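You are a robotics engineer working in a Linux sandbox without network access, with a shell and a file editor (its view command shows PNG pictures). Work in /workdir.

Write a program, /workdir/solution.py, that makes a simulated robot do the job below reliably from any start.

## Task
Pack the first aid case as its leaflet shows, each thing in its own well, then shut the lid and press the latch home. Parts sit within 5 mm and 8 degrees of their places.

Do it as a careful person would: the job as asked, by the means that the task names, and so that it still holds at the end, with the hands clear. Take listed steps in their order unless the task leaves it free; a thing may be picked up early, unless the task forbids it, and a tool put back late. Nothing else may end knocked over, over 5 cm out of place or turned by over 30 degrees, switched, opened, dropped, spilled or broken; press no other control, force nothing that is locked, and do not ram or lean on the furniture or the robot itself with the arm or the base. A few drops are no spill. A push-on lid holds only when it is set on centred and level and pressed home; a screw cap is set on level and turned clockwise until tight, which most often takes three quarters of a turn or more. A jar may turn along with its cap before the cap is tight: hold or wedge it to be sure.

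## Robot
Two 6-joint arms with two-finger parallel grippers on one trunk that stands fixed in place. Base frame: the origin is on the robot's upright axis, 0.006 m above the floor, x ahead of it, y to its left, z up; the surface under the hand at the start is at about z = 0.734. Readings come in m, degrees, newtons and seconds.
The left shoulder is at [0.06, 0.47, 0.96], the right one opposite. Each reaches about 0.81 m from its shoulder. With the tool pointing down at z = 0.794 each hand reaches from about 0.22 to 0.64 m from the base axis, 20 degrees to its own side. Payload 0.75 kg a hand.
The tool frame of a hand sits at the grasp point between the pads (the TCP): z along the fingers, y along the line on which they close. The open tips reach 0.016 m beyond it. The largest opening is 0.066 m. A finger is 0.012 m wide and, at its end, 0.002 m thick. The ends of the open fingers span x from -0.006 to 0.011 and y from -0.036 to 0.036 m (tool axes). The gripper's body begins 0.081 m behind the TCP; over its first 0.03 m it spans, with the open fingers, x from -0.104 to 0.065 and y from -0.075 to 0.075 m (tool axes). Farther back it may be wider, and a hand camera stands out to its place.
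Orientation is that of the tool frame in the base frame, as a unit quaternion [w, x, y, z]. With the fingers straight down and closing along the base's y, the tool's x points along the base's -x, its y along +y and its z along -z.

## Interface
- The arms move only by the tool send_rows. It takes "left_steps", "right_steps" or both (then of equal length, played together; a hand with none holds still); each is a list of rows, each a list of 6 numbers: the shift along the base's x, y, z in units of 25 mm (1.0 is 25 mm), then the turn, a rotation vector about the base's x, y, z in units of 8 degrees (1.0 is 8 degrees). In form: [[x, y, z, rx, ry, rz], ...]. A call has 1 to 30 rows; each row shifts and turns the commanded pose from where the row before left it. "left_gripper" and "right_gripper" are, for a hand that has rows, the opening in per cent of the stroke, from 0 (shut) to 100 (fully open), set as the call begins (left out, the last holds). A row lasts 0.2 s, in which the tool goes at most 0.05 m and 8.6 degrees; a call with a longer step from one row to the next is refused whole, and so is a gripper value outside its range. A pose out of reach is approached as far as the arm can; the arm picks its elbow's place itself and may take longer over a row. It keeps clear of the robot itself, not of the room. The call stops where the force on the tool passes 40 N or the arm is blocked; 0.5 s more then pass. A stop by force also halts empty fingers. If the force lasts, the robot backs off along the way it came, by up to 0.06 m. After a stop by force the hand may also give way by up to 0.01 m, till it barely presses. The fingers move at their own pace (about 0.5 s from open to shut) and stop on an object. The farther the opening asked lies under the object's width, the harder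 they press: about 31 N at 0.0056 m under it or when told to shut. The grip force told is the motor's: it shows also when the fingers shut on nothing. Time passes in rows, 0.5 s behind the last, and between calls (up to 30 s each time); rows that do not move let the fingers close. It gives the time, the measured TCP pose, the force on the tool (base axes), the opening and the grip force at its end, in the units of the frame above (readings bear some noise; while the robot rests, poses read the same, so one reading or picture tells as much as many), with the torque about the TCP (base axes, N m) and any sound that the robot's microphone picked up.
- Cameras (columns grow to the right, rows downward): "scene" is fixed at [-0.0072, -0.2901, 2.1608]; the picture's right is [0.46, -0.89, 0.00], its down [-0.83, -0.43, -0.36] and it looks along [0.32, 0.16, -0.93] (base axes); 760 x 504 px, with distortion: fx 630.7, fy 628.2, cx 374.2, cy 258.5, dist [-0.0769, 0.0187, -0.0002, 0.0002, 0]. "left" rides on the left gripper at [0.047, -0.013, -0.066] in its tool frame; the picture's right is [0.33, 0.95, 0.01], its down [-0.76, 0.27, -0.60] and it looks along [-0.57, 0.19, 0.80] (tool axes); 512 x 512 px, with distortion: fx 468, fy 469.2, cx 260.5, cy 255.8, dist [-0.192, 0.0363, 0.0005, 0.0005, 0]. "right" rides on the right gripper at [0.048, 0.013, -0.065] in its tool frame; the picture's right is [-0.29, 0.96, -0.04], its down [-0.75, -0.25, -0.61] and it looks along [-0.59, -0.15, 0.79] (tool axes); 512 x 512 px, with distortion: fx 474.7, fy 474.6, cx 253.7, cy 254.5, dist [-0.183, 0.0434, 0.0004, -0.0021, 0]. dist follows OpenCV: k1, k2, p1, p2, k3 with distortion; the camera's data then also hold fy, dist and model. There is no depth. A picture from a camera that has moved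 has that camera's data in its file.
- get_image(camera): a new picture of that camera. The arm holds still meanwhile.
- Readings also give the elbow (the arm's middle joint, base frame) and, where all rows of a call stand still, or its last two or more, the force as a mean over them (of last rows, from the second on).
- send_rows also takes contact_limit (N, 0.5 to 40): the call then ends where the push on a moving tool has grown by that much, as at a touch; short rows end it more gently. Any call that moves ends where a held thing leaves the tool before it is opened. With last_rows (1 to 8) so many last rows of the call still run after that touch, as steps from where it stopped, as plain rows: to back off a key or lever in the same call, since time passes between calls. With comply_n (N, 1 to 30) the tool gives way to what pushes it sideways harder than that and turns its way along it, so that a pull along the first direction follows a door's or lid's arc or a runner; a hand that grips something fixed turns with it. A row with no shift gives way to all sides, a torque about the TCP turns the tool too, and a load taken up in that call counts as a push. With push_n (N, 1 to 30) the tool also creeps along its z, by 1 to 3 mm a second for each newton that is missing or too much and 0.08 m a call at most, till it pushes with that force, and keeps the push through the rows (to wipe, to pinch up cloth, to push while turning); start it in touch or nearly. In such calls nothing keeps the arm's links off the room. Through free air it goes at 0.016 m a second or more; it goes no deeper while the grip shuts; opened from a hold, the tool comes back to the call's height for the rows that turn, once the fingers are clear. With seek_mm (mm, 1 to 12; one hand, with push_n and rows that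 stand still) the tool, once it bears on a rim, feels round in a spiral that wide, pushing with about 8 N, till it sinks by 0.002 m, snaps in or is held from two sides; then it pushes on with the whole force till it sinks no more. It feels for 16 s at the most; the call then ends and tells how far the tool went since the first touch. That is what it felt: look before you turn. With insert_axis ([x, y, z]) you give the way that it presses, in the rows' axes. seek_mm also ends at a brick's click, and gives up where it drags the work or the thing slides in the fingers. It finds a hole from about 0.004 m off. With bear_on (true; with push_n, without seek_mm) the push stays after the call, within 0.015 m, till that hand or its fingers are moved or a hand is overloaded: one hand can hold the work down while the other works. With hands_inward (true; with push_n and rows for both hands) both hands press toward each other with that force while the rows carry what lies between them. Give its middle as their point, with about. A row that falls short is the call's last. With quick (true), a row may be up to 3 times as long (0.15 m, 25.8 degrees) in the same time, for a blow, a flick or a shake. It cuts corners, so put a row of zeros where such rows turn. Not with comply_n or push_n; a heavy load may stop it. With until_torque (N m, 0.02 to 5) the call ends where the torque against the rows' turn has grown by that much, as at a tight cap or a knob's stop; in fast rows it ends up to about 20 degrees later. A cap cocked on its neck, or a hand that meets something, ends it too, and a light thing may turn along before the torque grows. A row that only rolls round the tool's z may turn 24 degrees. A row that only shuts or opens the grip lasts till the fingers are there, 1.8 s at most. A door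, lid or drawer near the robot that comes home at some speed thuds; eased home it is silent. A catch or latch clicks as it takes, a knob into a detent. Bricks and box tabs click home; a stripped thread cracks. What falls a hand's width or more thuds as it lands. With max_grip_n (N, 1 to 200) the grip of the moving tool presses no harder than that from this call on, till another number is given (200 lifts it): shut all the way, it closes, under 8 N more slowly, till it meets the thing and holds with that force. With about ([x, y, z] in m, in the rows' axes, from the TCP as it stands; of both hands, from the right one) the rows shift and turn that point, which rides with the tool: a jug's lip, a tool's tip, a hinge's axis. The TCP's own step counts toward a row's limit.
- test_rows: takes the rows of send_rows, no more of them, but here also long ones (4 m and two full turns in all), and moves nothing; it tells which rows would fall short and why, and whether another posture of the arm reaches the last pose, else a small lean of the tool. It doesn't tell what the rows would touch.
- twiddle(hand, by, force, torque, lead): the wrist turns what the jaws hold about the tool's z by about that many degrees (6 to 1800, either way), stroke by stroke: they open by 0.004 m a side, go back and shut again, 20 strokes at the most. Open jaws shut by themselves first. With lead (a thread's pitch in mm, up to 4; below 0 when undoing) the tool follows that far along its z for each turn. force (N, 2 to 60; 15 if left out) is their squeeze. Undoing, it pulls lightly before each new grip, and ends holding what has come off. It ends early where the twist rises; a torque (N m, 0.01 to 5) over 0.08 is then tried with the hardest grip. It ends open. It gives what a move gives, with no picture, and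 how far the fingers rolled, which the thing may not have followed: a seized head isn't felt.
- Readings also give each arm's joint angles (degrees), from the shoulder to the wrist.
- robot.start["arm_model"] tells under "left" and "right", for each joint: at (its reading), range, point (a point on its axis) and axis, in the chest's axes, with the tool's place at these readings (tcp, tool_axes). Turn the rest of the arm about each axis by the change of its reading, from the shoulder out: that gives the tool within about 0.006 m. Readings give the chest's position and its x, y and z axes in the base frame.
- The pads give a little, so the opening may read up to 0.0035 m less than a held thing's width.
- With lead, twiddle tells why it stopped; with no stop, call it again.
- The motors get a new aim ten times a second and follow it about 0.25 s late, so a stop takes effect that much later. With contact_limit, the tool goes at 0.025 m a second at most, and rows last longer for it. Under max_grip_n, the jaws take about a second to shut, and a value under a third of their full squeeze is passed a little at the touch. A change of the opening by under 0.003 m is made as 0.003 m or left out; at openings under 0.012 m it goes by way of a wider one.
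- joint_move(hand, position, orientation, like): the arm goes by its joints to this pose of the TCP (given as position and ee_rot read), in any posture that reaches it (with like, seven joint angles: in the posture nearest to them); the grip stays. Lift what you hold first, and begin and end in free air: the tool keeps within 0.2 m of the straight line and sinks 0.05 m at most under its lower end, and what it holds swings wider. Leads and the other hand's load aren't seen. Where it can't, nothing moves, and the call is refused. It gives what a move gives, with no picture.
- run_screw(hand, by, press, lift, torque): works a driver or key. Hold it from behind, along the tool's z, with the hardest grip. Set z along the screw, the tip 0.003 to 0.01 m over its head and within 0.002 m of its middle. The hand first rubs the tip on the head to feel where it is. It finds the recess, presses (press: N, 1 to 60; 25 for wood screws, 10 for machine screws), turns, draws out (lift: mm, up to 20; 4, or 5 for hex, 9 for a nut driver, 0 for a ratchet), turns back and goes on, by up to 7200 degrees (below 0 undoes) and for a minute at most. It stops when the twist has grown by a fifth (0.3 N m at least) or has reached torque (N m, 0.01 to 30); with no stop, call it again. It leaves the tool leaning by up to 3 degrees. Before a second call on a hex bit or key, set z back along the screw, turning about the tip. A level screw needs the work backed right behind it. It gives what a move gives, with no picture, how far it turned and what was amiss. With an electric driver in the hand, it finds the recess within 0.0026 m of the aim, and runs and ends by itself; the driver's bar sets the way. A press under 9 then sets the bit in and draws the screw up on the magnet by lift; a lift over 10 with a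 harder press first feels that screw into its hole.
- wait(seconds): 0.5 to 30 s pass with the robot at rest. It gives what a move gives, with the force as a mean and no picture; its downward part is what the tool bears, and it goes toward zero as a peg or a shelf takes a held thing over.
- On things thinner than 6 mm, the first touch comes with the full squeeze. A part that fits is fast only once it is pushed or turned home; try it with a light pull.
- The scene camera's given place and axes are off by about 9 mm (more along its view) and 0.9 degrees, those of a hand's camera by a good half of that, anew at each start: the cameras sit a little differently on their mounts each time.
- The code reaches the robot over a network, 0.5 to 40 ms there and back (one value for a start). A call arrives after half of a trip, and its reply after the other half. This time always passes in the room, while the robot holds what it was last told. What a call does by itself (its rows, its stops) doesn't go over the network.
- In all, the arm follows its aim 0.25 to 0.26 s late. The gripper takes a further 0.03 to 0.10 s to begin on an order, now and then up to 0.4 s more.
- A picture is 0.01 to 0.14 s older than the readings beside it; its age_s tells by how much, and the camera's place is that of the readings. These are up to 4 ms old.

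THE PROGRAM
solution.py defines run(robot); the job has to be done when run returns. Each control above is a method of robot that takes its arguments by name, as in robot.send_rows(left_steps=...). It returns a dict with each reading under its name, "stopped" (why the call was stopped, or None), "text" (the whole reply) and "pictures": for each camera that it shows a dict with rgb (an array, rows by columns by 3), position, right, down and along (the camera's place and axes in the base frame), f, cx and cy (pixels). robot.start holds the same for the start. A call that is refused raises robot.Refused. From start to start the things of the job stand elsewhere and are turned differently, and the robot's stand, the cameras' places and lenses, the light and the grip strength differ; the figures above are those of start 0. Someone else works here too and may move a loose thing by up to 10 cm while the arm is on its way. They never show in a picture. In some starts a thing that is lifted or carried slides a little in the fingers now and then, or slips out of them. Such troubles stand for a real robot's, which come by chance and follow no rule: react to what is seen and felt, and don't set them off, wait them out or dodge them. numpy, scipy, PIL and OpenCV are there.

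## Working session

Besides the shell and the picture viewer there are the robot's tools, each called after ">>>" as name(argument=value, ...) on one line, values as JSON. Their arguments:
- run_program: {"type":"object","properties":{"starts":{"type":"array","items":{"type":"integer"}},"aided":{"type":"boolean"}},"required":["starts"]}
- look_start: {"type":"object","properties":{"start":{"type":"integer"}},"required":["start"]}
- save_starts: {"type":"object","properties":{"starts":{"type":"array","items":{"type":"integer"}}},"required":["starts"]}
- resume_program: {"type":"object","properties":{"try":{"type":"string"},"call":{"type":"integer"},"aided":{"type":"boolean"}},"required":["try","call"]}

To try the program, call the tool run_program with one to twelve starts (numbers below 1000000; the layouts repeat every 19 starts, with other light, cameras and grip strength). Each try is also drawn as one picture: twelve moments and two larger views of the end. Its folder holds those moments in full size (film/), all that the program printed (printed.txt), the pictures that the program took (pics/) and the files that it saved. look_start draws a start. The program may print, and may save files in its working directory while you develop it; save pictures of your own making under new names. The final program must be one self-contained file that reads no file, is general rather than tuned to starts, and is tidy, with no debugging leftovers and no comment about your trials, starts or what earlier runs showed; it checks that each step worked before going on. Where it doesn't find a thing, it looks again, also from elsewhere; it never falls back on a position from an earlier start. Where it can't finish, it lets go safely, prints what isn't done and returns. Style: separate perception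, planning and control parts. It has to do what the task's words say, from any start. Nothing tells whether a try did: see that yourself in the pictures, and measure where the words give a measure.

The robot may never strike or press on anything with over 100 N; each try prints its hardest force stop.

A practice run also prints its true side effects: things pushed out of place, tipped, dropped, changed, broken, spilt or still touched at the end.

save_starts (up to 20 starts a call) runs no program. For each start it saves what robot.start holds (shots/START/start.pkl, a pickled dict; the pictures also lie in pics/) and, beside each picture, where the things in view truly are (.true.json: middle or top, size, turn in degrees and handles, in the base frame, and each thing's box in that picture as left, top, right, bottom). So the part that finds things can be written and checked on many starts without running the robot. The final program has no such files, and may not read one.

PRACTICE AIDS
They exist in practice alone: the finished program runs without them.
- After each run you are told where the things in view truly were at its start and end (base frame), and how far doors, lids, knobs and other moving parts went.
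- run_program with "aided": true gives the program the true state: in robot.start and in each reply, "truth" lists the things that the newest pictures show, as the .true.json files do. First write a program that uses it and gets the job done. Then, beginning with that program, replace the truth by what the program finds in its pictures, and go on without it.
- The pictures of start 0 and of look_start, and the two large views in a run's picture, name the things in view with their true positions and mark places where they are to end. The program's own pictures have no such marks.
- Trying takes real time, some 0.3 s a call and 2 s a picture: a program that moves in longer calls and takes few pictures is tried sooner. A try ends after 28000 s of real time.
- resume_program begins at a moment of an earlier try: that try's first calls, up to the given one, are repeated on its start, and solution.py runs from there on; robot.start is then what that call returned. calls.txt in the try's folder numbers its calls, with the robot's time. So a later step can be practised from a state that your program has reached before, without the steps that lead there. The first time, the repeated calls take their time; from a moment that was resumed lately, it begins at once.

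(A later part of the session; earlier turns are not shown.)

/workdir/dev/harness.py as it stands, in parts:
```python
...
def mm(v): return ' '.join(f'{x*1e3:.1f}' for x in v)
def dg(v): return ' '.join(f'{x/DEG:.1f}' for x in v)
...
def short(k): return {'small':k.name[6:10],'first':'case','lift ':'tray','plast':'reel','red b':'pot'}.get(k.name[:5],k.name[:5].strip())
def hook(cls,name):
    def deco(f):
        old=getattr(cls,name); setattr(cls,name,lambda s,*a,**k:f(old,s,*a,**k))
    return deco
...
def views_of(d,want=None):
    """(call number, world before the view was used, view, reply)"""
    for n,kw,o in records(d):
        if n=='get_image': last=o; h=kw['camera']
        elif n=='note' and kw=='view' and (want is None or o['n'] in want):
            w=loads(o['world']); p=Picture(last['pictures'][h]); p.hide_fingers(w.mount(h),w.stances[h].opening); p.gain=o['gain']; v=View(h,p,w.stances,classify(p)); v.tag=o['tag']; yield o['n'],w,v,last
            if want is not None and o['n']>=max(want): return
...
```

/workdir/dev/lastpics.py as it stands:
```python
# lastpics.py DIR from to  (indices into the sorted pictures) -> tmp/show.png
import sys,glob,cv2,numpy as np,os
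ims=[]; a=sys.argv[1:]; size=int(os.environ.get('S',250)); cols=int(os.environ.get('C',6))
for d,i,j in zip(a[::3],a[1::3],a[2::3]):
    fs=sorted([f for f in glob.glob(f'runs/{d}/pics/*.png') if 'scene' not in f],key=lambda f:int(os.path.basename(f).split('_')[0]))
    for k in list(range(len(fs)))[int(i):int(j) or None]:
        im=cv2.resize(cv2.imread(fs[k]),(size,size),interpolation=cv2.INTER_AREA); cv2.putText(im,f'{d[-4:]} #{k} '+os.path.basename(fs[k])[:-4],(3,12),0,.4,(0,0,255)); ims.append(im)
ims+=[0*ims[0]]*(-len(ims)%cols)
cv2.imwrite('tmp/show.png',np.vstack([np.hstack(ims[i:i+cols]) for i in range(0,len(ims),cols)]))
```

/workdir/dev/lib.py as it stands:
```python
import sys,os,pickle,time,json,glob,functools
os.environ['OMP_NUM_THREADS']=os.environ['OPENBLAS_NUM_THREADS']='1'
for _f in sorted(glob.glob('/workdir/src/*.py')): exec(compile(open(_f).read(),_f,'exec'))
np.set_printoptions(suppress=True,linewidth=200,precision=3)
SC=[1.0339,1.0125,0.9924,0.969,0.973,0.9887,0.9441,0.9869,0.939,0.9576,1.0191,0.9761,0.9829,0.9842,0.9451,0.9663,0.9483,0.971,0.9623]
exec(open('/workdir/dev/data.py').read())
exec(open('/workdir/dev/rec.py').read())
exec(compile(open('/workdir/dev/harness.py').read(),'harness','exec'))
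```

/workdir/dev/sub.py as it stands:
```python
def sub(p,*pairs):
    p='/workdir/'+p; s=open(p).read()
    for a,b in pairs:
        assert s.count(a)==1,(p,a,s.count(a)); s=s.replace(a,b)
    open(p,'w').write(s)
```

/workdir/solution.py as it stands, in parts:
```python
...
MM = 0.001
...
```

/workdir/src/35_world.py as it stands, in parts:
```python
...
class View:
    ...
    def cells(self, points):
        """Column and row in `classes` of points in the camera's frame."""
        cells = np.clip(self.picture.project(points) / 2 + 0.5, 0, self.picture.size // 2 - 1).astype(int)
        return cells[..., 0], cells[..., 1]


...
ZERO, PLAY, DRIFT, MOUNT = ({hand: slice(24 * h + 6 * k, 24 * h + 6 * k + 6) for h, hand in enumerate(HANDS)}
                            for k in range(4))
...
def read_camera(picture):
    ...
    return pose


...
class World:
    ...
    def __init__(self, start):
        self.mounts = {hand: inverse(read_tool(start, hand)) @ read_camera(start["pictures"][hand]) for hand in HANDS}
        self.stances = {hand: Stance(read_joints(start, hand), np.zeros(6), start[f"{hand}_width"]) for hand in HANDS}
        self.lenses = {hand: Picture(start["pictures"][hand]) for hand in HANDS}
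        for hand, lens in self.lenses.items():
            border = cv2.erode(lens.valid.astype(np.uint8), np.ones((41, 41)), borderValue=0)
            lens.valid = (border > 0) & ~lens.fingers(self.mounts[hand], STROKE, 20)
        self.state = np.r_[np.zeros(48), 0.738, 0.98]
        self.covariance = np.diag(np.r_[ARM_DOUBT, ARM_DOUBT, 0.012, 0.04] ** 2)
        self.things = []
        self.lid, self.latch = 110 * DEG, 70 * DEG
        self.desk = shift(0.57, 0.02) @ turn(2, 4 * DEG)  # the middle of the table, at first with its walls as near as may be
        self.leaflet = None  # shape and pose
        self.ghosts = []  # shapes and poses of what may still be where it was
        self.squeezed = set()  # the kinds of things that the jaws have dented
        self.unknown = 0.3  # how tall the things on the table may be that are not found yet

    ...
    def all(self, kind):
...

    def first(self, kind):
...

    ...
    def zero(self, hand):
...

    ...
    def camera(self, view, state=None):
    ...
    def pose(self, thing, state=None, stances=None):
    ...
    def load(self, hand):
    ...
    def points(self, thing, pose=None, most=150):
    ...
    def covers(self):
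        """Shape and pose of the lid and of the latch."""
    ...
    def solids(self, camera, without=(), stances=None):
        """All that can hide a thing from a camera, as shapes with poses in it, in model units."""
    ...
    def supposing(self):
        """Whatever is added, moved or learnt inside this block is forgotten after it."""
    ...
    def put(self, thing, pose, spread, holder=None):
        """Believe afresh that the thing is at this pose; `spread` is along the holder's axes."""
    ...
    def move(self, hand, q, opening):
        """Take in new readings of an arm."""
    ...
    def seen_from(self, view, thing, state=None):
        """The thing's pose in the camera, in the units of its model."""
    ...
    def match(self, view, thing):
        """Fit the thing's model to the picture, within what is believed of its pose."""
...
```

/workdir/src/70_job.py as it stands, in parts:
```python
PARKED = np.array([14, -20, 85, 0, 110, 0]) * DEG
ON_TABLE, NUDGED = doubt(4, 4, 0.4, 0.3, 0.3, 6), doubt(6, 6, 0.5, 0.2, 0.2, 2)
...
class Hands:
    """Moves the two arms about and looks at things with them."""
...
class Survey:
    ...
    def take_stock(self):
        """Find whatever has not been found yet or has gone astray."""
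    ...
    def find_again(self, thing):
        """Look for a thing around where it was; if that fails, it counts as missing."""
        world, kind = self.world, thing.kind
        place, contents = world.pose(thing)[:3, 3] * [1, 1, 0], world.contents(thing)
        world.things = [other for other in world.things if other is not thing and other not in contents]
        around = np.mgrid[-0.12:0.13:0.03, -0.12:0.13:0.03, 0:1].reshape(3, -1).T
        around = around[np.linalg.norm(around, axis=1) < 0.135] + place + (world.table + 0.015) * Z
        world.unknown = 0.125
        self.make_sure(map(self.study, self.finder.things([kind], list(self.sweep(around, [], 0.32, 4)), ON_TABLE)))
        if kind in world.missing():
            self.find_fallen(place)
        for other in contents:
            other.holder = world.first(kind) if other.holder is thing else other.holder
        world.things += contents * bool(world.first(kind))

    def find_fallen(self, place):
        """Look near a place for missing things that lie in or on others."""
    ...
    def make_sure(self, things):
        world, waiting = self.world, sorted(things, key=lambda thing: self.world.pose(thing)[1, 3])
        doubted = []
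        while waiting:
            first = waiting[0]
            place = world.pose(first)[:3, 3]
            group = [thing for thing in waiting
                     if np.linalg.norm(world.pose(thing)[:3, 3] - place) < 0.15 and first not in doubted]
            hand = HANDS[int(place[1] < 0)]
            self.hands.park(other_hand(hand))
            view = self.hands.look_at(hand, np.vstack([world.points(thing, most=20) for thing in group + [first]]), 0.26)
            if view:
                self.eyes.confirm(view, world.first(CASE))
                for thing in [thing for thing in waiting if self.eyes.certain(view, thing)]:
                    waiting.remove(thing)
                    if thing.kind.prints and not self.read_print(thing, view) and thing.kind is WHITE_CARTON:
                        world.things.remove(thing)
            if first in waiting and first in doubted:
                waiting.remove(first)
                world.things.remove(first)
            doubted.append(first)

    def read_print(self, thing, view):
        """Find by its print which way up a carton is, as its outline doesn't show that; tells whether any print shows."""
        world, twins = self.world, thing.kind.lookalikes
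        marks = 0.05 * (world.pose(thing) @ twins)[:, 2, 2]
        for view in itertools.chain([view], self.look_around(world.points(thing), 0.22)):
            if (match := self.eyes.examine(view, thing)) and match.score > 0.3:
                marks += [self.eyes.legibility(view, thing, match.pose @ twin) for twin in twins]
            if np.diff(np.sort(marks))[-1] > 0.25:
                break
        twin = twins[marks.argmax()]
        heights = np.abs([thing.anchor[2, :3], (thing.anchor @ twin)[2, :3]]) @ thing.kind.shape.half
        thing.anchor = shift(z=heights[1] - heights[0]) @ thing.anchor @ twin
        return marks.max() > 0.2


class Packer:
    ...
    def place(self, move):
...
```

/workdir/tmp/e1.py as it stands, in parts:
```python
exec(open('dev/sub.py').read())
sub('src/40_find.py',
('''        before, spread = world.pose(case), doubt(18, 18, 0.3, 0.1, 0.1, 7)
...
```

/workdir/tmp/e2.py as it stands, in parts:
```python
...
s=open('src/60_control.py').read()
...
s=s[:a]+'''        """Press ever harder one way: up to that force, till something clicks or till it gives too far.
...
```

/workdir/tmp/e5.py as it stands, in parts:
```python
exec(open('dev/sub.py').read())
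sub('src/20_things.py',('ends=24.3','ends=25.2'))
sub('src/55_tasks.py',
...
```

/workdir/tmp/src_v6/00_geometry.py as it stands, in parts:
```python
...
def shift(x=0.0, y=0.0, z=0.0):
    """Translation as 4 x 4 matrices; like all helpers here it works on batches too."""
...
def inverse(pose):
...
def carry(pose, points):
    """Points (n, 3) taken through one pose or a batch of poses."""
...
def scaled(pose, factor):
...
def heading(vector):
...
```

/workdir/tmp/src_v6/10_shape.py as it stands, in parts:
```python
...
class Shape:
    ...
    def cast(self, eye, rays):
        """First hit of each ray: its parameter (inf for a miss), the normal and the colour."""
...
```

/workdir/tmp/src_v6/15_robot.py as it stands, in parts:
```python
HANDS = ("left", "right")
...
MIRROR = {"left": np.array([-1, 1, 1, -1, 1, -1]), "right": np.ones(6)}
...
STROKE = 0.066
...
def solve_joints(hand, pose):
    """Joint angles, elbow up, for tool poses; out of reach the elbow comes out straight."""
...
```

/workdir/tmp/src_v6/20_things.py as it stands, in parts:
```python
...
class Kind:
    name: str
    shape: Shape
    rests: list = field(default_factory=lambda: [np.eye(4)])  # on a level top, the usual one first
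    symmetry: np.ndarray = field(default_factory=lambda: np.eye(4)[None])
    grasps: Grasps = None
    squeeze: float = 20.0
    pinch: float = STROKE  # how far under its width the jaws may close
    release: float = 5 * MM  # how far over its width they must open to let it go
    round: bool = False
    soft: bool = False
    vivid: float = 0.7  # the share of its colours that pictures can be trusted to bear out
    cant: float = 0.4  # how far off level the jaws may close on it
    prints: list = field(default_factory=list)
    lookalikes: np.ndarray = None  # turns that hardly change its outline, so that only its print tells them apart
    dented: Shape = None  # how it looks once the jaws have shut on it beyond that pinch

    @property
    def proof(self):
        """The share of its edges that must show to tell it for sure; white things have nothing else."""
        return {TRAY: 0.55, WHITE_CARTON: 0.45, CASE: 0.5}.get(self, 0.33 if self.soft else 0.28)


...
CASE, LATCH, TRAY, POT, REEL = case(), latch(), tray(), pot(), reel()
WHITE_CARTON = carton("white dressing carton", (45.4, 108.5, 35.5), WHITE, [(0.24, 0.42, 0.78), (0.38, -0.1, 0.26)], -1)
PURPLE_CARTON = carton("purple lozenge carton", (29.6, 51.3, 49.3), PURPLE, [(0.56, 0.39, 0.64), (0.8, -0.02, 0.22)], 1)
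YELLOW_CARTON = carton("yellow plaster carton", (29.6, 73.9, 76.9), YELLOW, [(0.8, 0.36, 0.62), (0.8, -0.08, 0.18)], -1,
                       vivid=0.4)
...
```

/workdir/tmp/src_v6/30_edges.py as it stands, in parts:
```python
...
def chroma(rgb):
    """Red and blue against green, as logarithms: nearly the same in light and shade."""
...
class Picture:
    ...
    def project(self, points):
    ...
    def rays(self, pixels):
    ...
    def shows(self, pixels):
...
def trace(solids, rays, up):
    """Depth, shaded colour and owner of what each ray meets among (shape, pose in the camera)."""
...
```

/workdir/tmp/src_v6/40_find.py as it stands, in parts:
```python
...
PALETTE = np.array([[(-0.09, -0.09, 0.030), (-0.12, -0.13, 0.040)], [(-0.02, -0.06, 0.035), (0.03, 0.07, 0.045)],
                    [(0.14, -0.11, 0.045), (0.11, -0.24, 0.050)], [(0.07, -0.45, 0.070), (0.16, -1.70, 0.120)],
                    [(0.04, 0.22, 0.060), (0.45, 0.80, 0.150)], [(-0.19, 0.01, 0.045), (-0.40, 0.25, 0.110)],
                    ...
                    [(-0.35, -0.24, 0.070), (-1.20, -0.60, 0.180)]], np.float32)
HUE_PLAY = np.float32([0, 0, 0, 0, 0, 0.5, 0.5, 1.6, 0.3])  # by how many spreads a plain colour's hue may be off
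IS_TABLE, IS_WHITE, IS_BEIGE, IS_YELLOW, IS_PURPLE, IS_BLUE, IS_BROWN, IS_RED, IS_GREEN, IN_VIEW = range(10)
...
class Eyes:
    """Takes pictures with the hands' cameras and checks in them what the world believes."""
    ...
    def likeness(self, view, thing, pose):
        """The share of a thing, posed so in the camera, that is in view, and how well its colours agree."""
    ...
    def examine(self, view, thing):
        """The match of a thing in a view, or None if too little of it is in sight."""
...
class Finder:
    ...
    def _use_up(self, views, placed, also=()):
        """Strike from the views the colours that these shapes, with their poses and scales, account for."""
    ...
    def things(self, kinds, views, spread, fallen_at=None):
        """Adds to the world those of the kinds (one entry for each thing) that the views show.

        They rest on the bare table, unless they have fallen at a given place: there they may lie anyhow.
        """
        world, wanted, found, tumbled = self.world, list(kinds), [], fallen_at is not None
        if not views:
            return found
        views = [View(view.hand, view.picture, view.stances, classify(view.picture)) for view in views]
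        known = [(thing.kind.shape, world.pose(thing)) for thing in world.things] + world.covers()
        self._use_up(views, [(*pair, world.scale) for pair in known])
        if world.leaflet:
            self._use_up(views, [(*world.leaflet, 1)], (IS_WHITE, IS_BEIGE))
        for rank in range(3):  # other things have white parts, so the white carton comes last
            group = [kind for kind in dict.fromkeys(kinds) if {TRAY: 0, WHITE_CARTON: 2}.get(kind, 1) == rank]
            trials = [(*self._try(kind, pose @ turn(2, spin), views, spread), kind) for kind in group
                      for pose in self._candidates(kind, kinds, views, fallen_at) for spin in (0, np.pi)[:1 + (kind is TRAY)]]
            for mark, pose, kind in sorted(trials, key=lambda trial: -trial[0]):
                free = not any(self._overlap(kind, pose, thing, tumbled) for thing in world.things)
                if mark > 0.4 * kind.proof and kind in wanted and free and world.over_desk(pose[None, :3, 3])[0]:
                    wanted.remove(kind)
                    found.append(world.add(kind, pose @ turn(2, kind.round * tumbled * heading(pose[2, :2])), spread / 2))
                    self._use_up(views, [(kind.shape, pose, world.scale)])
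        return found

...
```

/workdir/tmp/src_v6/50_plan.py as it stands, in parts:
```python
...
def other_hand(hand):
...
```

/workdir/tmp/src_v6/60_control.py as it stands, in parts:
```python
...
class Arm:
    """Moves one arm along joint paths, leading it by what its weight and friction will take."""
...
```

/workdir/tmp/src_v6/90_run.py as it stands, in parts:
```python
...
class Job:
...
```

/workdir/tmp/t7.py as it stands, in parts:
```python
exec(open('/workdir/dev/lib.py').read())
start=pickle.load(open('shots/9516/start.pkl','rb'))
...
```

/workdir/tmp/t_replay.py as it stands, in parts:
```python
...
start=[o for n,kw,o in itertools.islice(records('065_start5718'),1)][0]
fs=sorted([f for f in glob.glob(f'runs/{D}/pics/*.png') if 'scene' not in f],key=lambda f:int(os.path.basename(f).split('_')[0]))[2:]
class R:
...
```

```bash
cd /workdir; cat > dev/survey_replay.py <<'E'
# survey_replay.py DIR [kind]: repeats the survey of an unaided try from its pictures
import os
src=open('/workdir/dev/lib.py').read(); exec(src.replace('/workdir/src/','/workdir/%s/'%os.environ.get('SRC','src')))
D=sys.argv[1]; start=pickle.load(open(f"shots/{D.split('start')[1]}/start.pkl",'rb')); WANT=sys.argv[2:]
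fs=sorted([f for f in glob.glob(f'runs/{D}/pics/*.png') if 'scene' not in f],key=lambda f:int(os.path.basename(f).split('_')[0]))
class R:
    Refused=KeyError; start=start; k=2
    def get_image(s,camera):
        f=fs[s.k]; s.k+=1; d=json.load(open(f[:-3]+'json')); d['rgb']=cv2.imread(f)[...,::-1].copy(); return {'pictures':{camera:d}}
def follow(s,legs,*a,**k):
    for leg in legs: w.move(s.hand,leg[-1]-w.zero(s.hand)-w.state[DRIFT[s.hand]],w.stances[s.hand].opening)
def take(k=None,opening=STROKE):
    r.k=k or r.k; f=fs[r.k]; h=f[:-4].split('_')[-1]; d=json.load(open(f[:-3]+'json'))
    w.move(h,solve_joints(h,read_camera(d)@inverse(w.mounts[h])),opening); w.move(other_hand(h),PARKED*MIRROR[other_hand(h)],STROKE); return E.take(h)
Arm.follow=follow; Hands.look_at=lambda s,*a,**k:take()
r=R(); job=Job(r); w=job.world; E=job.survey.eyes; F=job.survey.finder
@hook(Finder,'_try')
def _(old,s,kind,*a):
    m,p=old(s,kind,*a)
    if short(kind) in WANT: print('try',short(kind),round(m,2),mm(p[:3,3]),p[2,2].round(1),dg([heading(p[:2,0])]))
    return m,p
@hook(Eyes,'certain')
def _(old,s,v,t):
    m=s.examine(v,t); ok=old(s,v,t)
    if m and m.share>.6 and (short(t.kind) in WANT or not ok): print('certain',r.k-1,short(t.kind),ok,f'{m.score:.2f} {m.colour:.2f}',mm(w.pose(t)[:3,3]))
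    return ok
@hook(Survey,'read_print')
def _(old,s,t,v): k=r.k; ok=old(s,t,v); print('print',short(t.kind),ok,r.k-k); return ok
job.survey.take_stock(); print(D,'done at',r.k,{h:g.round(2) for h,g in E.gains.items()})
E
python3 dev/survey_replay.py 093_start9518 purpl tray
```

```text
try tray 0.61 474.9 -487.2 731.3 1.0 120.2
try tray 0.37 474.7 -487.4 731.3 1.0 -59.8
try tray 0.38 473.5 -484.6 731.2 1.0 -59.7
try tray 0.62 473.5 -485.0 731.2 1.0 120.3
try tray 0.22 496.9 -491.7 731.3 1.0 -150.0
try tray 0.23 498.9 -490.0 731.3 1.0 29.9
try tray 0.0 479.8 -487.9 731.3 1.0 52.9
try tray 0.0 479.8 -487.9 731.3 1.0 -127.1
try tray 0.0 479.4 -496.2 731.3 1.0 63.7
try tray 0.0 479.4 -496.2 731.3 1.0 -116.3
try tray 0.38 473.7 -488.1 731.2 1.0 -60.0
try tray 0.62 473.6 -488.9 731.2 1.0 120.1
try tray 0.28 465.7 -507.9 731.2 1.0 30.7
try tray 0.19 466.1 -506.9 731.3 1.0 -149.6
try purpl 0.14 403.2 -483.6 754.9 1.0 30.3
try purpl 0.26 493.0 -434.9 754.8 1.0 -59.7
try purpl 0.24 414.7 -479.7 754.7 1.0 -59.6
try purpl 0.17 451.9 -542.5 754.9 1.0 120.1
try purpl 0.16 438.3 -539.6 754.9 1.0 30.3
try purpl 0.19 474.2 -447.0 754.8 1.0 30.5
try purpl 0.0 506.2 -510.1 754.8 1.0 155.0
certain 21 tray True 0.73 0.86 474.6 -486.4 732.3
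certain 21 purpl True 0.34 0.86 415.4 -480.0 756.0
print purpl False 4
print yello True 0
certain 44 white False 0.00 0.04 616.7 -416.0 750.2Traceback (most recent call last):
  File "/workdir/dev/survey_replay.py", line 29, in <module>
    job.survey.take_stock(); print(D,'done at',r.k,{h:g.round(2) for h,g in E.gains.items()})
    ~~~~~~~~~~~~~~~~~~~~~^^
  File "/workdir/src/70_job.py", line 104, in take_stock
    self.search(views)
    ~~~~~~~~~~~^^^^^^^
  File "/workdir/src/70_job.py", line 181, in search
    raise Setback("not found: " + ", ".join(kind.name for kind in world.missing()), 7)
Setback: not found: white dressing carton
```

```bash
cd /workdir; cat > tmp/t8.py <<'E'
exec(open('/workdir/dev/lib.py').read())
for d in sys.argv[1:]:
    A={PURPLE_CARTON:[],TRAY:[]}
    for n,w,v,o in views_of(d):
        for t in w.things:
            if t.kind in A and t.holder not in HANDS:
                pose=w.seen_from(v,t); shape,picture=t.kind.shape,v.picture
                grid=np.mgrid[-.6:.7:.2,-.6:.7:.2,-.6:.7:.2].reshape(3,-1).T; points=carry(pose,shape.middle+grid*shape.half); rays=points/np.maximum(points[:,2:],1e-3)
                depth=shape.cast(inverse(pose)[:3,3],rays@pose[:3,:3])[0]; cam=w.camera(v)
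                sol=w.solids(cam,[t],v.stances)+[(s,scaled(inverse(cam)@p,1/w.scale)) for s,p in w.covers()]
                seen=(depth<trace(sol,rays,Z)[0])&picture.shows(picture.project(points))
                if seen.mean()>.8:
                    u,vv=v.cells(points[seen]); A[t.kind].append(np.percentile(chroma(picture.gain*cv2.blur(picture.raw,(3,3))[2*vv,2*u])[:,1],[25,50,80]))
    print(d,*[f'{short(k)} {len(a)} {np.percentile(a,q,axis=0).round(2).tolist()}' for (k,a),q in zip(A.items(),([0,10,50],[50,100]))],flush=True)
E
(timeout 500 python3 tmp/t8.py 065_start5700 065_start5701 065_start5702 065_start5718 & timeout 500 python3 tmp/t8.py 065_start5703 065_start5706 065_start5707; wait)
```

```text
065_start5703 purpl 16 [[0.03, 0.03, 0.08], [0.08, 0.1, 0.14], [0.42, 0.53, 0.61]] tray 8 [[0.06, 0.06, 0.07], [0.07, 0.07, 0.1]]
065_start5700 purpl 25 [[-0.1, -0.08, 0.09], [0.1, 0.22, 0.34], [0.36, 0.54, 0.67]] tray 11 [[0.09, 0.09, 0.11], [0.1, 0.11, 0.14]]
065_start5706 purpl 13 [[-0.1, -0.09, -0.08], [0.25, 0.29, 0.37], [0.45, 0.55, 0.72]] tray 14 [[0.11, 0.12, 0.14], [0.12, 0.15, 0.17]]
065_start5701 purpl 8 [[0.11, 0.15, 0.24], [0.12, 0.15, 0.28], [0.32, 0.5, 0.54]] tray 7 [[0.09, 0.1, 0.11], [0.1, 0.11, 0.15]]
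065_start5707 purpl 11 [[0.04, 0.09, 0.16], [0.06, 0.09, 0.2], [0.32, 0.36, 0.42]] tray 3 [[0.03, 0.04, 0.04], [0.03, 0.04, 0.05]]
065_start5702 purpl 22 [[0.13, 0.22, 0.31], [0.16, 0.29, 0.39], [0.25, 0.36, 0.49]] tray 16 [[0.01, 0.02, 0.04], [0.04, 0.06, 0.09]]
065_start5718 purpl 13 [[0.07, 0.1, 0.23], [0.23, 0.38, 0.53], [0.32, 0.46, 0.65]] tray 7 [[0.06, 0.07, 0.08], [0.1, 0.11, 0.13]]
```

```bash
cd /workdir; cat > tmp/e.py <<'E'
exec(open('dev/sub.py').read())
sub('src/40_find.py',
("""        self._use_up(views, [(*pair, world.scale) for pair in known])
""","""        self._use_up(views, [(*pair, world.scale) for pair in known])
"""),
("""            group = [kind for kind in dict.fromkeys(kinds) if""","""            if rank == 1 and not tumbled:  # in its own shade, the tray looks purple
                self._use_up(views, [(TRAY.shape, world.pose(tray), world.scale) for tray in world.all(TRAY)], (IS_PURPLE,))
            group = [kind for kind in dict.fromkeys(kinds) if"""))
sub('src/20_things.py',
("    lookalikes: np.ndarray = None","    unmistakable: float = 0.0  # the share of its edges that tells it even where none of its print shows\n    lookalikes: np.ndarray = None"),
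("(0.38, -0.1, 0.26)], -1)","(0.38, -0.1, 0.26)], -1,\n                      unmistakable=1.0)"),
("(0.8, -0.02, 0.22)], 1)","(0.8, -0.02, 0.22)], 1,\n                       unmistakable=0.5)"))
sub('src/70_job.py',
(" and not self.read_print(thing, view) and thing.kind is WHITE_CARTON:"," and not self.read_print(thing, view):"),
("as its outline doesn't show that; tells whether any print shows.","as its outline doesn't show that; tells whether it is one."),
("        marks = 0.05 * (world.pose(thing) @ twins)[:, 2, 2]\n","        marks, edges = 0.05 * (world.pose(thing) @ twins)[:, 2, 2], 0.0\n"),
("match.pose @ twin) for twin in twins]\n","match.pose @ twin) for twin in twins]\n                edges = max(edges, match.score * (match.share > 0.6))\n"),
("        return marks.max() > 0.2\n","        return marks.max() > 0.2 or edges >= thing.kind.unmistakable\n"))
E
python3 tmp/e.py; awk 'length>130' src/*.py; grep -n "def carton" -A3 src/20_things.py; timeout 100 python3 -u dev/survey_replay.py 093_start9518 purpl 2>&1 | head -8
cat > dev/events.py <<'E'
# runs of looks (pictures 2-3 calls apart) after the survey: where something was searched for
import sys
for d in sys.argv[1:]:
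    L=[l.split()[-1] for l in open(f'runs/{d}/calls.txt')]; P=[i for i,k in enumerate(L) if k=='get_image']; out=[]; a=0
    for k in range(1,len(P)+1):
        if k==len(P) or P[k]-P[k-1]>3:
            if k-a>=8: out.append((a+2,k+2))
            a=k
    print(d,out)
E
python3 dev/events.py 093_start{9511,9514,9517,9518,9535} 091_start9503
```

```text
70:def carton(name, size, colour, title, shade, **traits):
71-    x, y, z = half = np.array(size) / 2
72-    shape = Shape(2.0).box((-x, x), (-y, y), (-z, z), colour).finish()
73-    sides = [np.eye(4), turn(1, np.pi / 2), turn(0, np.pi / 2)]
try purpl 0.59 555.6 371.8 754.7 1.0 93.5
try purpl 0.12 554.7 368.2 754.8 1.0 120.7
try purpl 0.33 556.0 370.0 754.7 1.0 92.3
try purpl 0.39 551.9 372.9 755.8 0.0 93.7
try purpl 0.39 552.8 372.8 755.8 -0.0 -86.4
try purpl 0.0 524.0 -153.1 754.8 1.0 -64.1
try purpl 0.18 556.2 363.7 745.4 0.0 -104.9
print white True 0
093_start9511 [(9, 19), (20, 30), (78, 88)]
093_start9514 [(2, 28), (28, 43), (169, 177)]
093_start9517 [(8, 30), (58, 68)]
093_start9518 [(15, 30), (43, 61), (62, 81), (188, 197)]
093_start9535 [(17, 28), (61, 84)]
091_start9503 [(2, 13), (15, 29), (101, 110)]
```

```bash
cd /workdir; S=140 C=12 python3 dev/lastpics.py 093_start9511 73 85 093_start9517 53 65 093_start9518 183 195 093_start9535 55 91 093_start9514 163 175 091_start9503 33 45
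```

```text
(no output)
```

View /workdir/tmp/show.png

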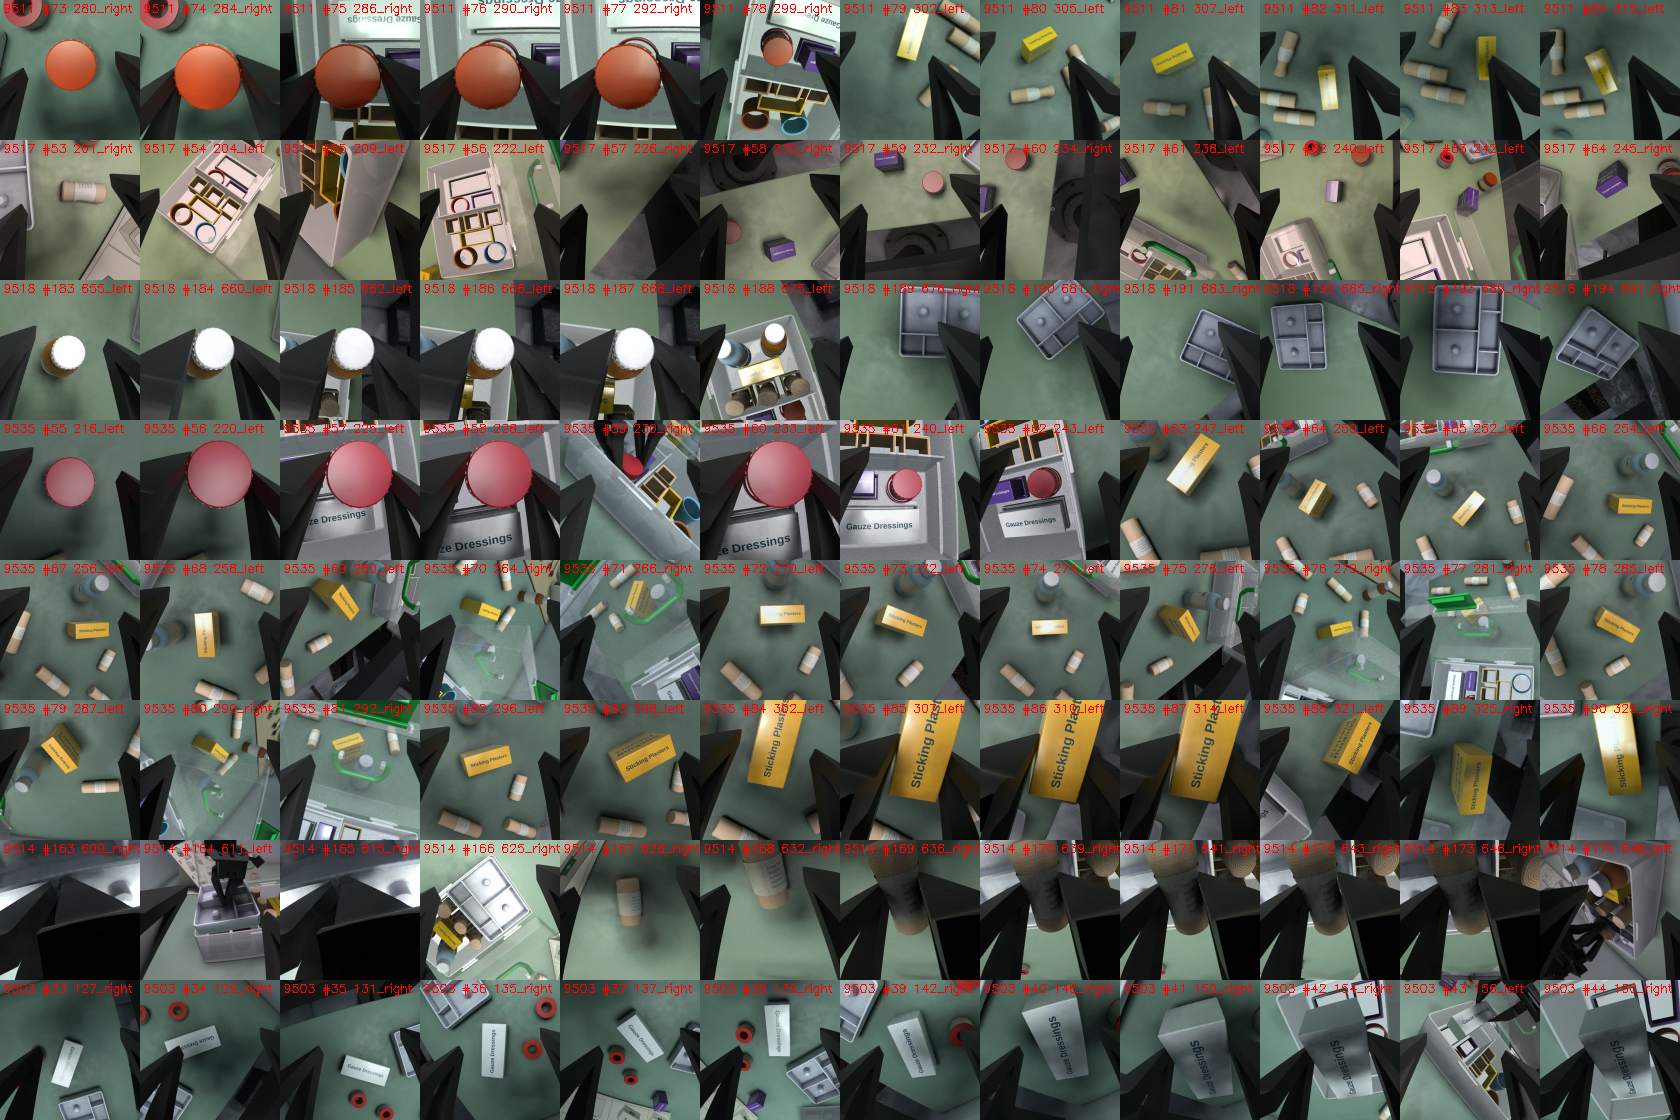

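```bash
cd /workdir; cat > tmp/t9.py <<'E'
import sys; sys.argv=['x','093_start9535','yello']
try: exec(open('dev/survey_replay.py').read())
except Exception as e: print(repr(e))
t=w.first(YELLOW_CARTON)
for k in (63,64,65,66,68,69,72,73,78,82,83):
    v=take(k); m=E.examine(v,t); p=v.picture
    pts=carry(m.pose,np.mgrid[-.6:.7:.2,-.6:.7:.2,-.6:.7:.2].reshape(3,-1).T*t.kind.shape.half); u,vv=v.cells(pts); C=chroma(p.gain*cv2.blur(p.raw,(3,3))[2*vv,2*u]); o=np.argsort(C[:,1])
    print(k,f'{m.score:.2f} {m.colour:.2f} sur {m.surprise:.1f}',*[np.median(C[i],0).round(2) for i in np.array_split(o,4)])
E
timeout 500 python3 tmp/t9.py
```

```text
try yello 0.58 471.8 211.7 771.7 1.0 108.4
try yello 0.32 470.5 213.6 771.9 1.0 -54.7
try yello 0.29 468.2 215.0 772.0 1.0 -44.7
try yello 0.69 474.7 212.4 771.8 1.0 108.7
try yello 0.37 479.0 206.7 769.8 0.0 108.5
try yello 0.0 491.3 204.4 771.9 1.0 74.1
try yello 0.34 477.4 206.6 770.0 -0.0 -72.3
print white True 0
print purpl True 0
certain 23 yello True 0.48 0.49 471.9 211.9 772.2
print yello True 0
093_start9535 done at 27 {'left': array([1.05, 1.  , 0.98], dtype=float32), 'right': array([1.12, 1.  , 0.97], dtype=float32)}
63 0.30 0.28 sur 2.4 [ 0.23 -0.48] [ 0.15 -0.29] [ 0.03 -0.11] [ 0.02 -0.05]
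64 0.53 0.72 sur 1.6 [ 0.16 -0.52] [ 0.12 -0.45] [ 0.08 -0.25] [ 0.03 -0.14]
65 0.28 0.11 sur 1.7 [ 0.21 -0.36] [ 0.15 -0.28] [ 0.07 -0.19] [ 0.02 -0.02]
66 0.60 0.76 sur 1.6 [ 0.29 -0.9 ] [ 0.28 -0.84] [ 0.25 -0.75] [ 0.16 -0.55]
68 0.36 0.43 sur 2.1 [ 0.24 -0.51] [ 0.2  -0.37] [ 0.12 -0.21] [ 0.03 -0.12]
69 0.71 0.89 sur 1.8 [ 0.29 -0.93] [ 0.27 -0.84] [ 0.18 -0.71] [ 0.07 -0.35]
72 0.28 0.24 sur 1.7 [ 0.19 -0.36] [ 0.08 -0.21] [ 0.03 -0.12] [ 0.03 -0.05]
73 0.49 0.42 sur 1.3 [ 0.26 -0.63] [ 0.24 -0.5 ] [ 0.19 -0.37] [ 0.1  -0.23]
78 0.52 0.63 sur 1.4 [ 0.28 -0.83] [ 0.27 -0.77] [ 0.27 -0.72] [ 0.17 -0.51]
82 0.51 0.55 sur 1.8 [ 0.27 -0.77] [ 0.27 -0.71] [ 0.24 -0.59] [ 0.15 -0.45]
83 0.60 0.84 sur 2.0 [ 0.29 -0.94] [ 0.28 -0.87] [ 0.23 -0.66] [ 0.12 -0.41]
```

```bash
cd /workdir; cat > tmp/e.py <<'E'
exec(open('dev/sub.py').read())
sub('src/40_find.py',
("[(0.14, -0.11, 0.045), (0.11, -0.24, 0.050)], [(0.07, -0.45, 0.070), (0.16, -1.70, 0.120)]","[(0.14, -0.11, 0.045), (0.12, -0.27, 0.055)], [(0.09, -0.42, 0.070), (0.20, -1.70, 0.120)]"),
("[0, 0, 0, 0, 0, 0.5, 0.5, 1.6, 0.3])  # by how many spreads a plain colour's hue may be off","[0, 0, 0.3, 1.1, 0, 0.5, 0.5, 1.6, 0.3])  # by how many spreads each colour's hue may be off"))
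E
python3 tmp/e.py; cat > tmp/t10.py <<'E'
import sys
src=open('/workdir/dev/lib.py').read(); exec(src.replace('/workdir/src/','/workdir/%s/'%sys.argv[1]))
A={}
for d in sorted(glob.glob('runs/065*')):
    for n,w,v,o in views_of(d[5:],set(range(60,900,2))):
        E=Eyes(None,w)
        for t in w.things:
            sh,c=E.likeness(v,t,w.seen_from(v,t))
            if sh>.5:
                with w.supposing():
                    P=w.pose(t); w.put(t,shift(.04,.04)@P,ON_TABLE); f=E.likeness(v,t,w.seen_from(v,t))[1]
                A.setdefault(short(t.kind),[]).append((c,f))
for k in sorted(A): a=np.array(A[k]); print(k.ljust(6),sys.argv[1][-3:],len(a),np.percentile(a[:,0],[2,10,50]).round(2),'false',np.percentile(a[:,1],[90,98]).round(2))
E
(timeout 550 python3 tmp/t10.py src > tmp/a.txt; timeout 300 python3 tmp/t9.py | tail -11 | cut -c1-13 | tr '\n' ';') & timeout 550 python3 tmp/t10.py tmp/src_v4 > tmp/b.txt; wait; echo; sort tmp/a.txt tmp/b.txt
```

```text
63 0.30 0.64 ;64 0.53 0.83 ;65 0.29 0.59 ;66 0.60 0.92 ;68 0.37 0.78 ;69 0.71 0.96 ;72 0.28 0.60 ;73 0.49 0.83 ;78 0.52 0.98 ;82 0.52 0.91 ;83 0.60 0.97 ;
anti   _v4 79 [0.45 0.67 0.91] false [0.45 0.72]
anti   src 79 [0.44 0.65 0.89] false [0.44 0.72]
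case   _v4 57 [0.83 0.86 0.96] false [0.78 0.84]
case   src 57 [0.82 0.86 0.96] false [0.77 0.84]
long   _v4 356 [0.52 0.71 0.94] false [0.41 0.56]
long   src 356 [0.56 0.75 0.94] false [0.42 0.59]
pot    _v4 86 [0.75 0.89 0.98] false [0.3  0.49]
pot    src 86 [0.75 0.89 0.98] false [0.32 0.51]
purpl  _v4 78 [0.72 0.93 0.98] false [0.47 0.61]
purpl  src 78 [0.72 0.93 0.98] false [0.47 0.61]
reel   _v4 175 [0.41 0.73 0.91] false [0.58 0.9 ]
reel   src 175 [0.41 0.73 0.9 ] false [0.58 0.9 ]
sali   _v4 80 [0.56 0.74 0.93] false [0.63 0.78]
sali   src 80 [0.58 0.79 0.94] false [0.63 0.78]
short  _v4 115 [0.78 0.88 0.96] false [0.52 0.66]
short  src 115 [0.79 0.88 0.96] false [0.52 0.66]
tray   _v4 79 [0.58 0.84 0.98] false [0.92 0.98]
tray   src 79 [0.55 0.83 0.97] false [0.92 0.98]
white  _v4 91 [0.86 0.94 0.98] false [1. 1.]
white  src 91 [0.86 0.94 0.98] false [1. 1.]
yello  _v4 169 [0.15 0.42 0.93] false [0.59 0.83]
yello  src 169 [0.2  0.49 0.95] false [0.6  0.83]
```

```bash
cd /workdir; cat > tmp/e.py <<'E'
exec(open('dev/sub.py').read())
sub('src/70_job.py',
("""            self.find_fallen(place)
        for other in contents:
""","""            self.find_fallen(place)
        for found in world.all(kind):
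            if np.linalg.norm(world.pose(found)[:2, 3] - place[:2]) < 5 * MM:  # it was only hard to see from that side
                found.tried = thing.tried
        for other in contents:
"""))
E
grep -q "hard to see" src/70_job.py || python3 tmp/e.py; awk 'length>130' src/*.py; cat src/*.py > solution.py; cp solution.py tmp/solution_v7.py; rm -rf tmp/src_v7; cp -r src tmp/src_v7; python3 -c "exec(open('solution.py').read()); print('ok')"; diff tmp/solution_v6.py solution.py | grep '^>'
```

```text
ok
>     unmistakable: float = 0.0  # the share of its edges that tells it even where none of its print shows
> WHITE_CARTON = carton("white dressing carton", (45.4, 108.5, 35.5), WHITE, [(0.24, 0.42, 0.78), (0.38, -0.1, 0.26)], -1,
>                       unmistakable=1.0)
> PURPLE_CARTON = carton("purple lozenge carton", (29.6, 51.3, 49.3), PURPLE, [(0.56, 0.39, 0.64), (0.8, -0.02, 0.22)], 1,
>                        unmistakable=0.5)
>     misfits: int = 0  # how often it came to sit in the hand so that it could not be placed
>                     [(0.14, -0.11, 0.045), (0.12, -0.27, 0.055)], [(0.09, -0.42, 0.070), (0.20, -1.70, 0.120)],
> HUE_PLAY = np.float32([0, 0, 0.3, 1.1, 0, 0.5, 0.5, 1.6, 0.3])  # by how many spreads each colour's hue may be off
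>             if rank == 1 and not tumbled:  # in its own shade, the tray looks purple
>                 self._use_up(views, [(TRAY.shape, world.pose(tray), world.scale) for tray in world.all(TRAY)], (IS_PURPLE,))
>     """All ways for the hands to hold a thing at some poses; clearances are checked on demand.
>     `caution` weighs nearness to the joints' limits and to obstacles.
>     """
> 
>     def __init__(self, motion, obstacles, kind, grasps, hands, poses, costs, plays, caution=1.0):
>         self.motion, self.obstacles, self.kind, self.poses, self.caution = motion, obstacles, kind, poses, caution
>             total = (caution * np.maximum(motion.strain(hand, q), motion.strain(hand, raised)) + 0.8 * glance ** 2
>             self.cost[part] += self.caution * tightness(self.obstacles.clearance(body, self.q[part]))
>     def options(self, kind, obstacles, poses, costs=0.0, plays=PICK_PLAY, caution=1.0):
>         return Options(self.motion, obstacles, kind, grasps, HANDS, np.array(poses), costs + blank, plays + blank, caution)
>                                np.r_[np.where(role == 1, STROKE, PICK_PLAY)[role < 3], plays], 1 + 2 * min(thing.misfits, 3))
>         for found in world.all(kind):
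>             if np.linalg.norm(world.pose(found)[:2, 3] - place[:2]) < 5 * MM:  # it was only hard to see from that side
>                 found.tried = thing.tried
>                     if thing.kind.prints and not self.read_print(thing, view):
>         """Find by its print which way up a carton is, as its outline doesn't show that; tells whether it is one."""
>         marks, edges = 0.05 * (world.pose(thing) @ twins)[:, 2, 2], 0.0
>                 edges = max(edges, match.score * (match.share > 0.6))
>         return marks.max() > 0.2 or edges >= thing.kind.unmistakable
>                 thing.misfits += 1
```

```bash
cd /workdir && cat src/*.py | diff -q - solution.py; diff -q solution.py tmp/solution_v7.py; wc -l solution.py; awk 'length>130' src/*.py | wc -l; ls; cat dev/endcheck.py
```

```text
3374 solution.py
0
dev
pics
runs
shots
solution.py
src
start0
tmp
tools_survey.py
exec(open('/workdir/dev/lib.py').read())
# lines: start; name x y z [yaw] in mm; ...
N=dict(w=WHITE_CARTON,p=PURPLE_CARTON,o=POT,y=YELLOW_CARTON,l=LONG_BANDAGE,s=SALINE,a=ANTISEPTIC,t=TRAY,h=SHORT_BANDAGE,r=REEL); A={}
for line in sys.stdin:
    s,c,*rest=line.split(';'); sc=SC[int(s)%19]; x,y,z,yaw=map(float,c.split())
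    H=shift(x*MM,y*MM,z*MM)@turn(2,yaw*DEG)@shift(0,-3.1*MM*sc,-45.8*MM*sc); out=s
    for r in rest:
        k,*v=r.split(); v=np.array(v,float); p=carry(inverse(H),v[None,:3]*MM)[0]
        e=min(((p-sc*carry((TRAY_SEAT.pose if seat.holder is TRAY else np.eye(4))@seat.pose,seat.kind.shape.middle[None])[0])/MM for seat in SEATS if seat.kind is N[k]),key=np.linalg.norm)
        A.setdefault(k,[]).append(e)
        out+=f' {k}{np.linalg.norm(e):.1f}'+(f'/{(v[3]-yaw+90)%180-90:.0f}' if len(v)>3 else '')+(f'{e.round(1)}' if np.linalg.norm(e)>3.8 or k in 'th' else '')
    print(out)
if len(sys.argv)>1:
    for k in A: print(k,np.mean(A[k],0).round(1),np.std(A[k],0).round(1),np.min(A[k],0).round(1),np.max(A[k],0).round(1))
```

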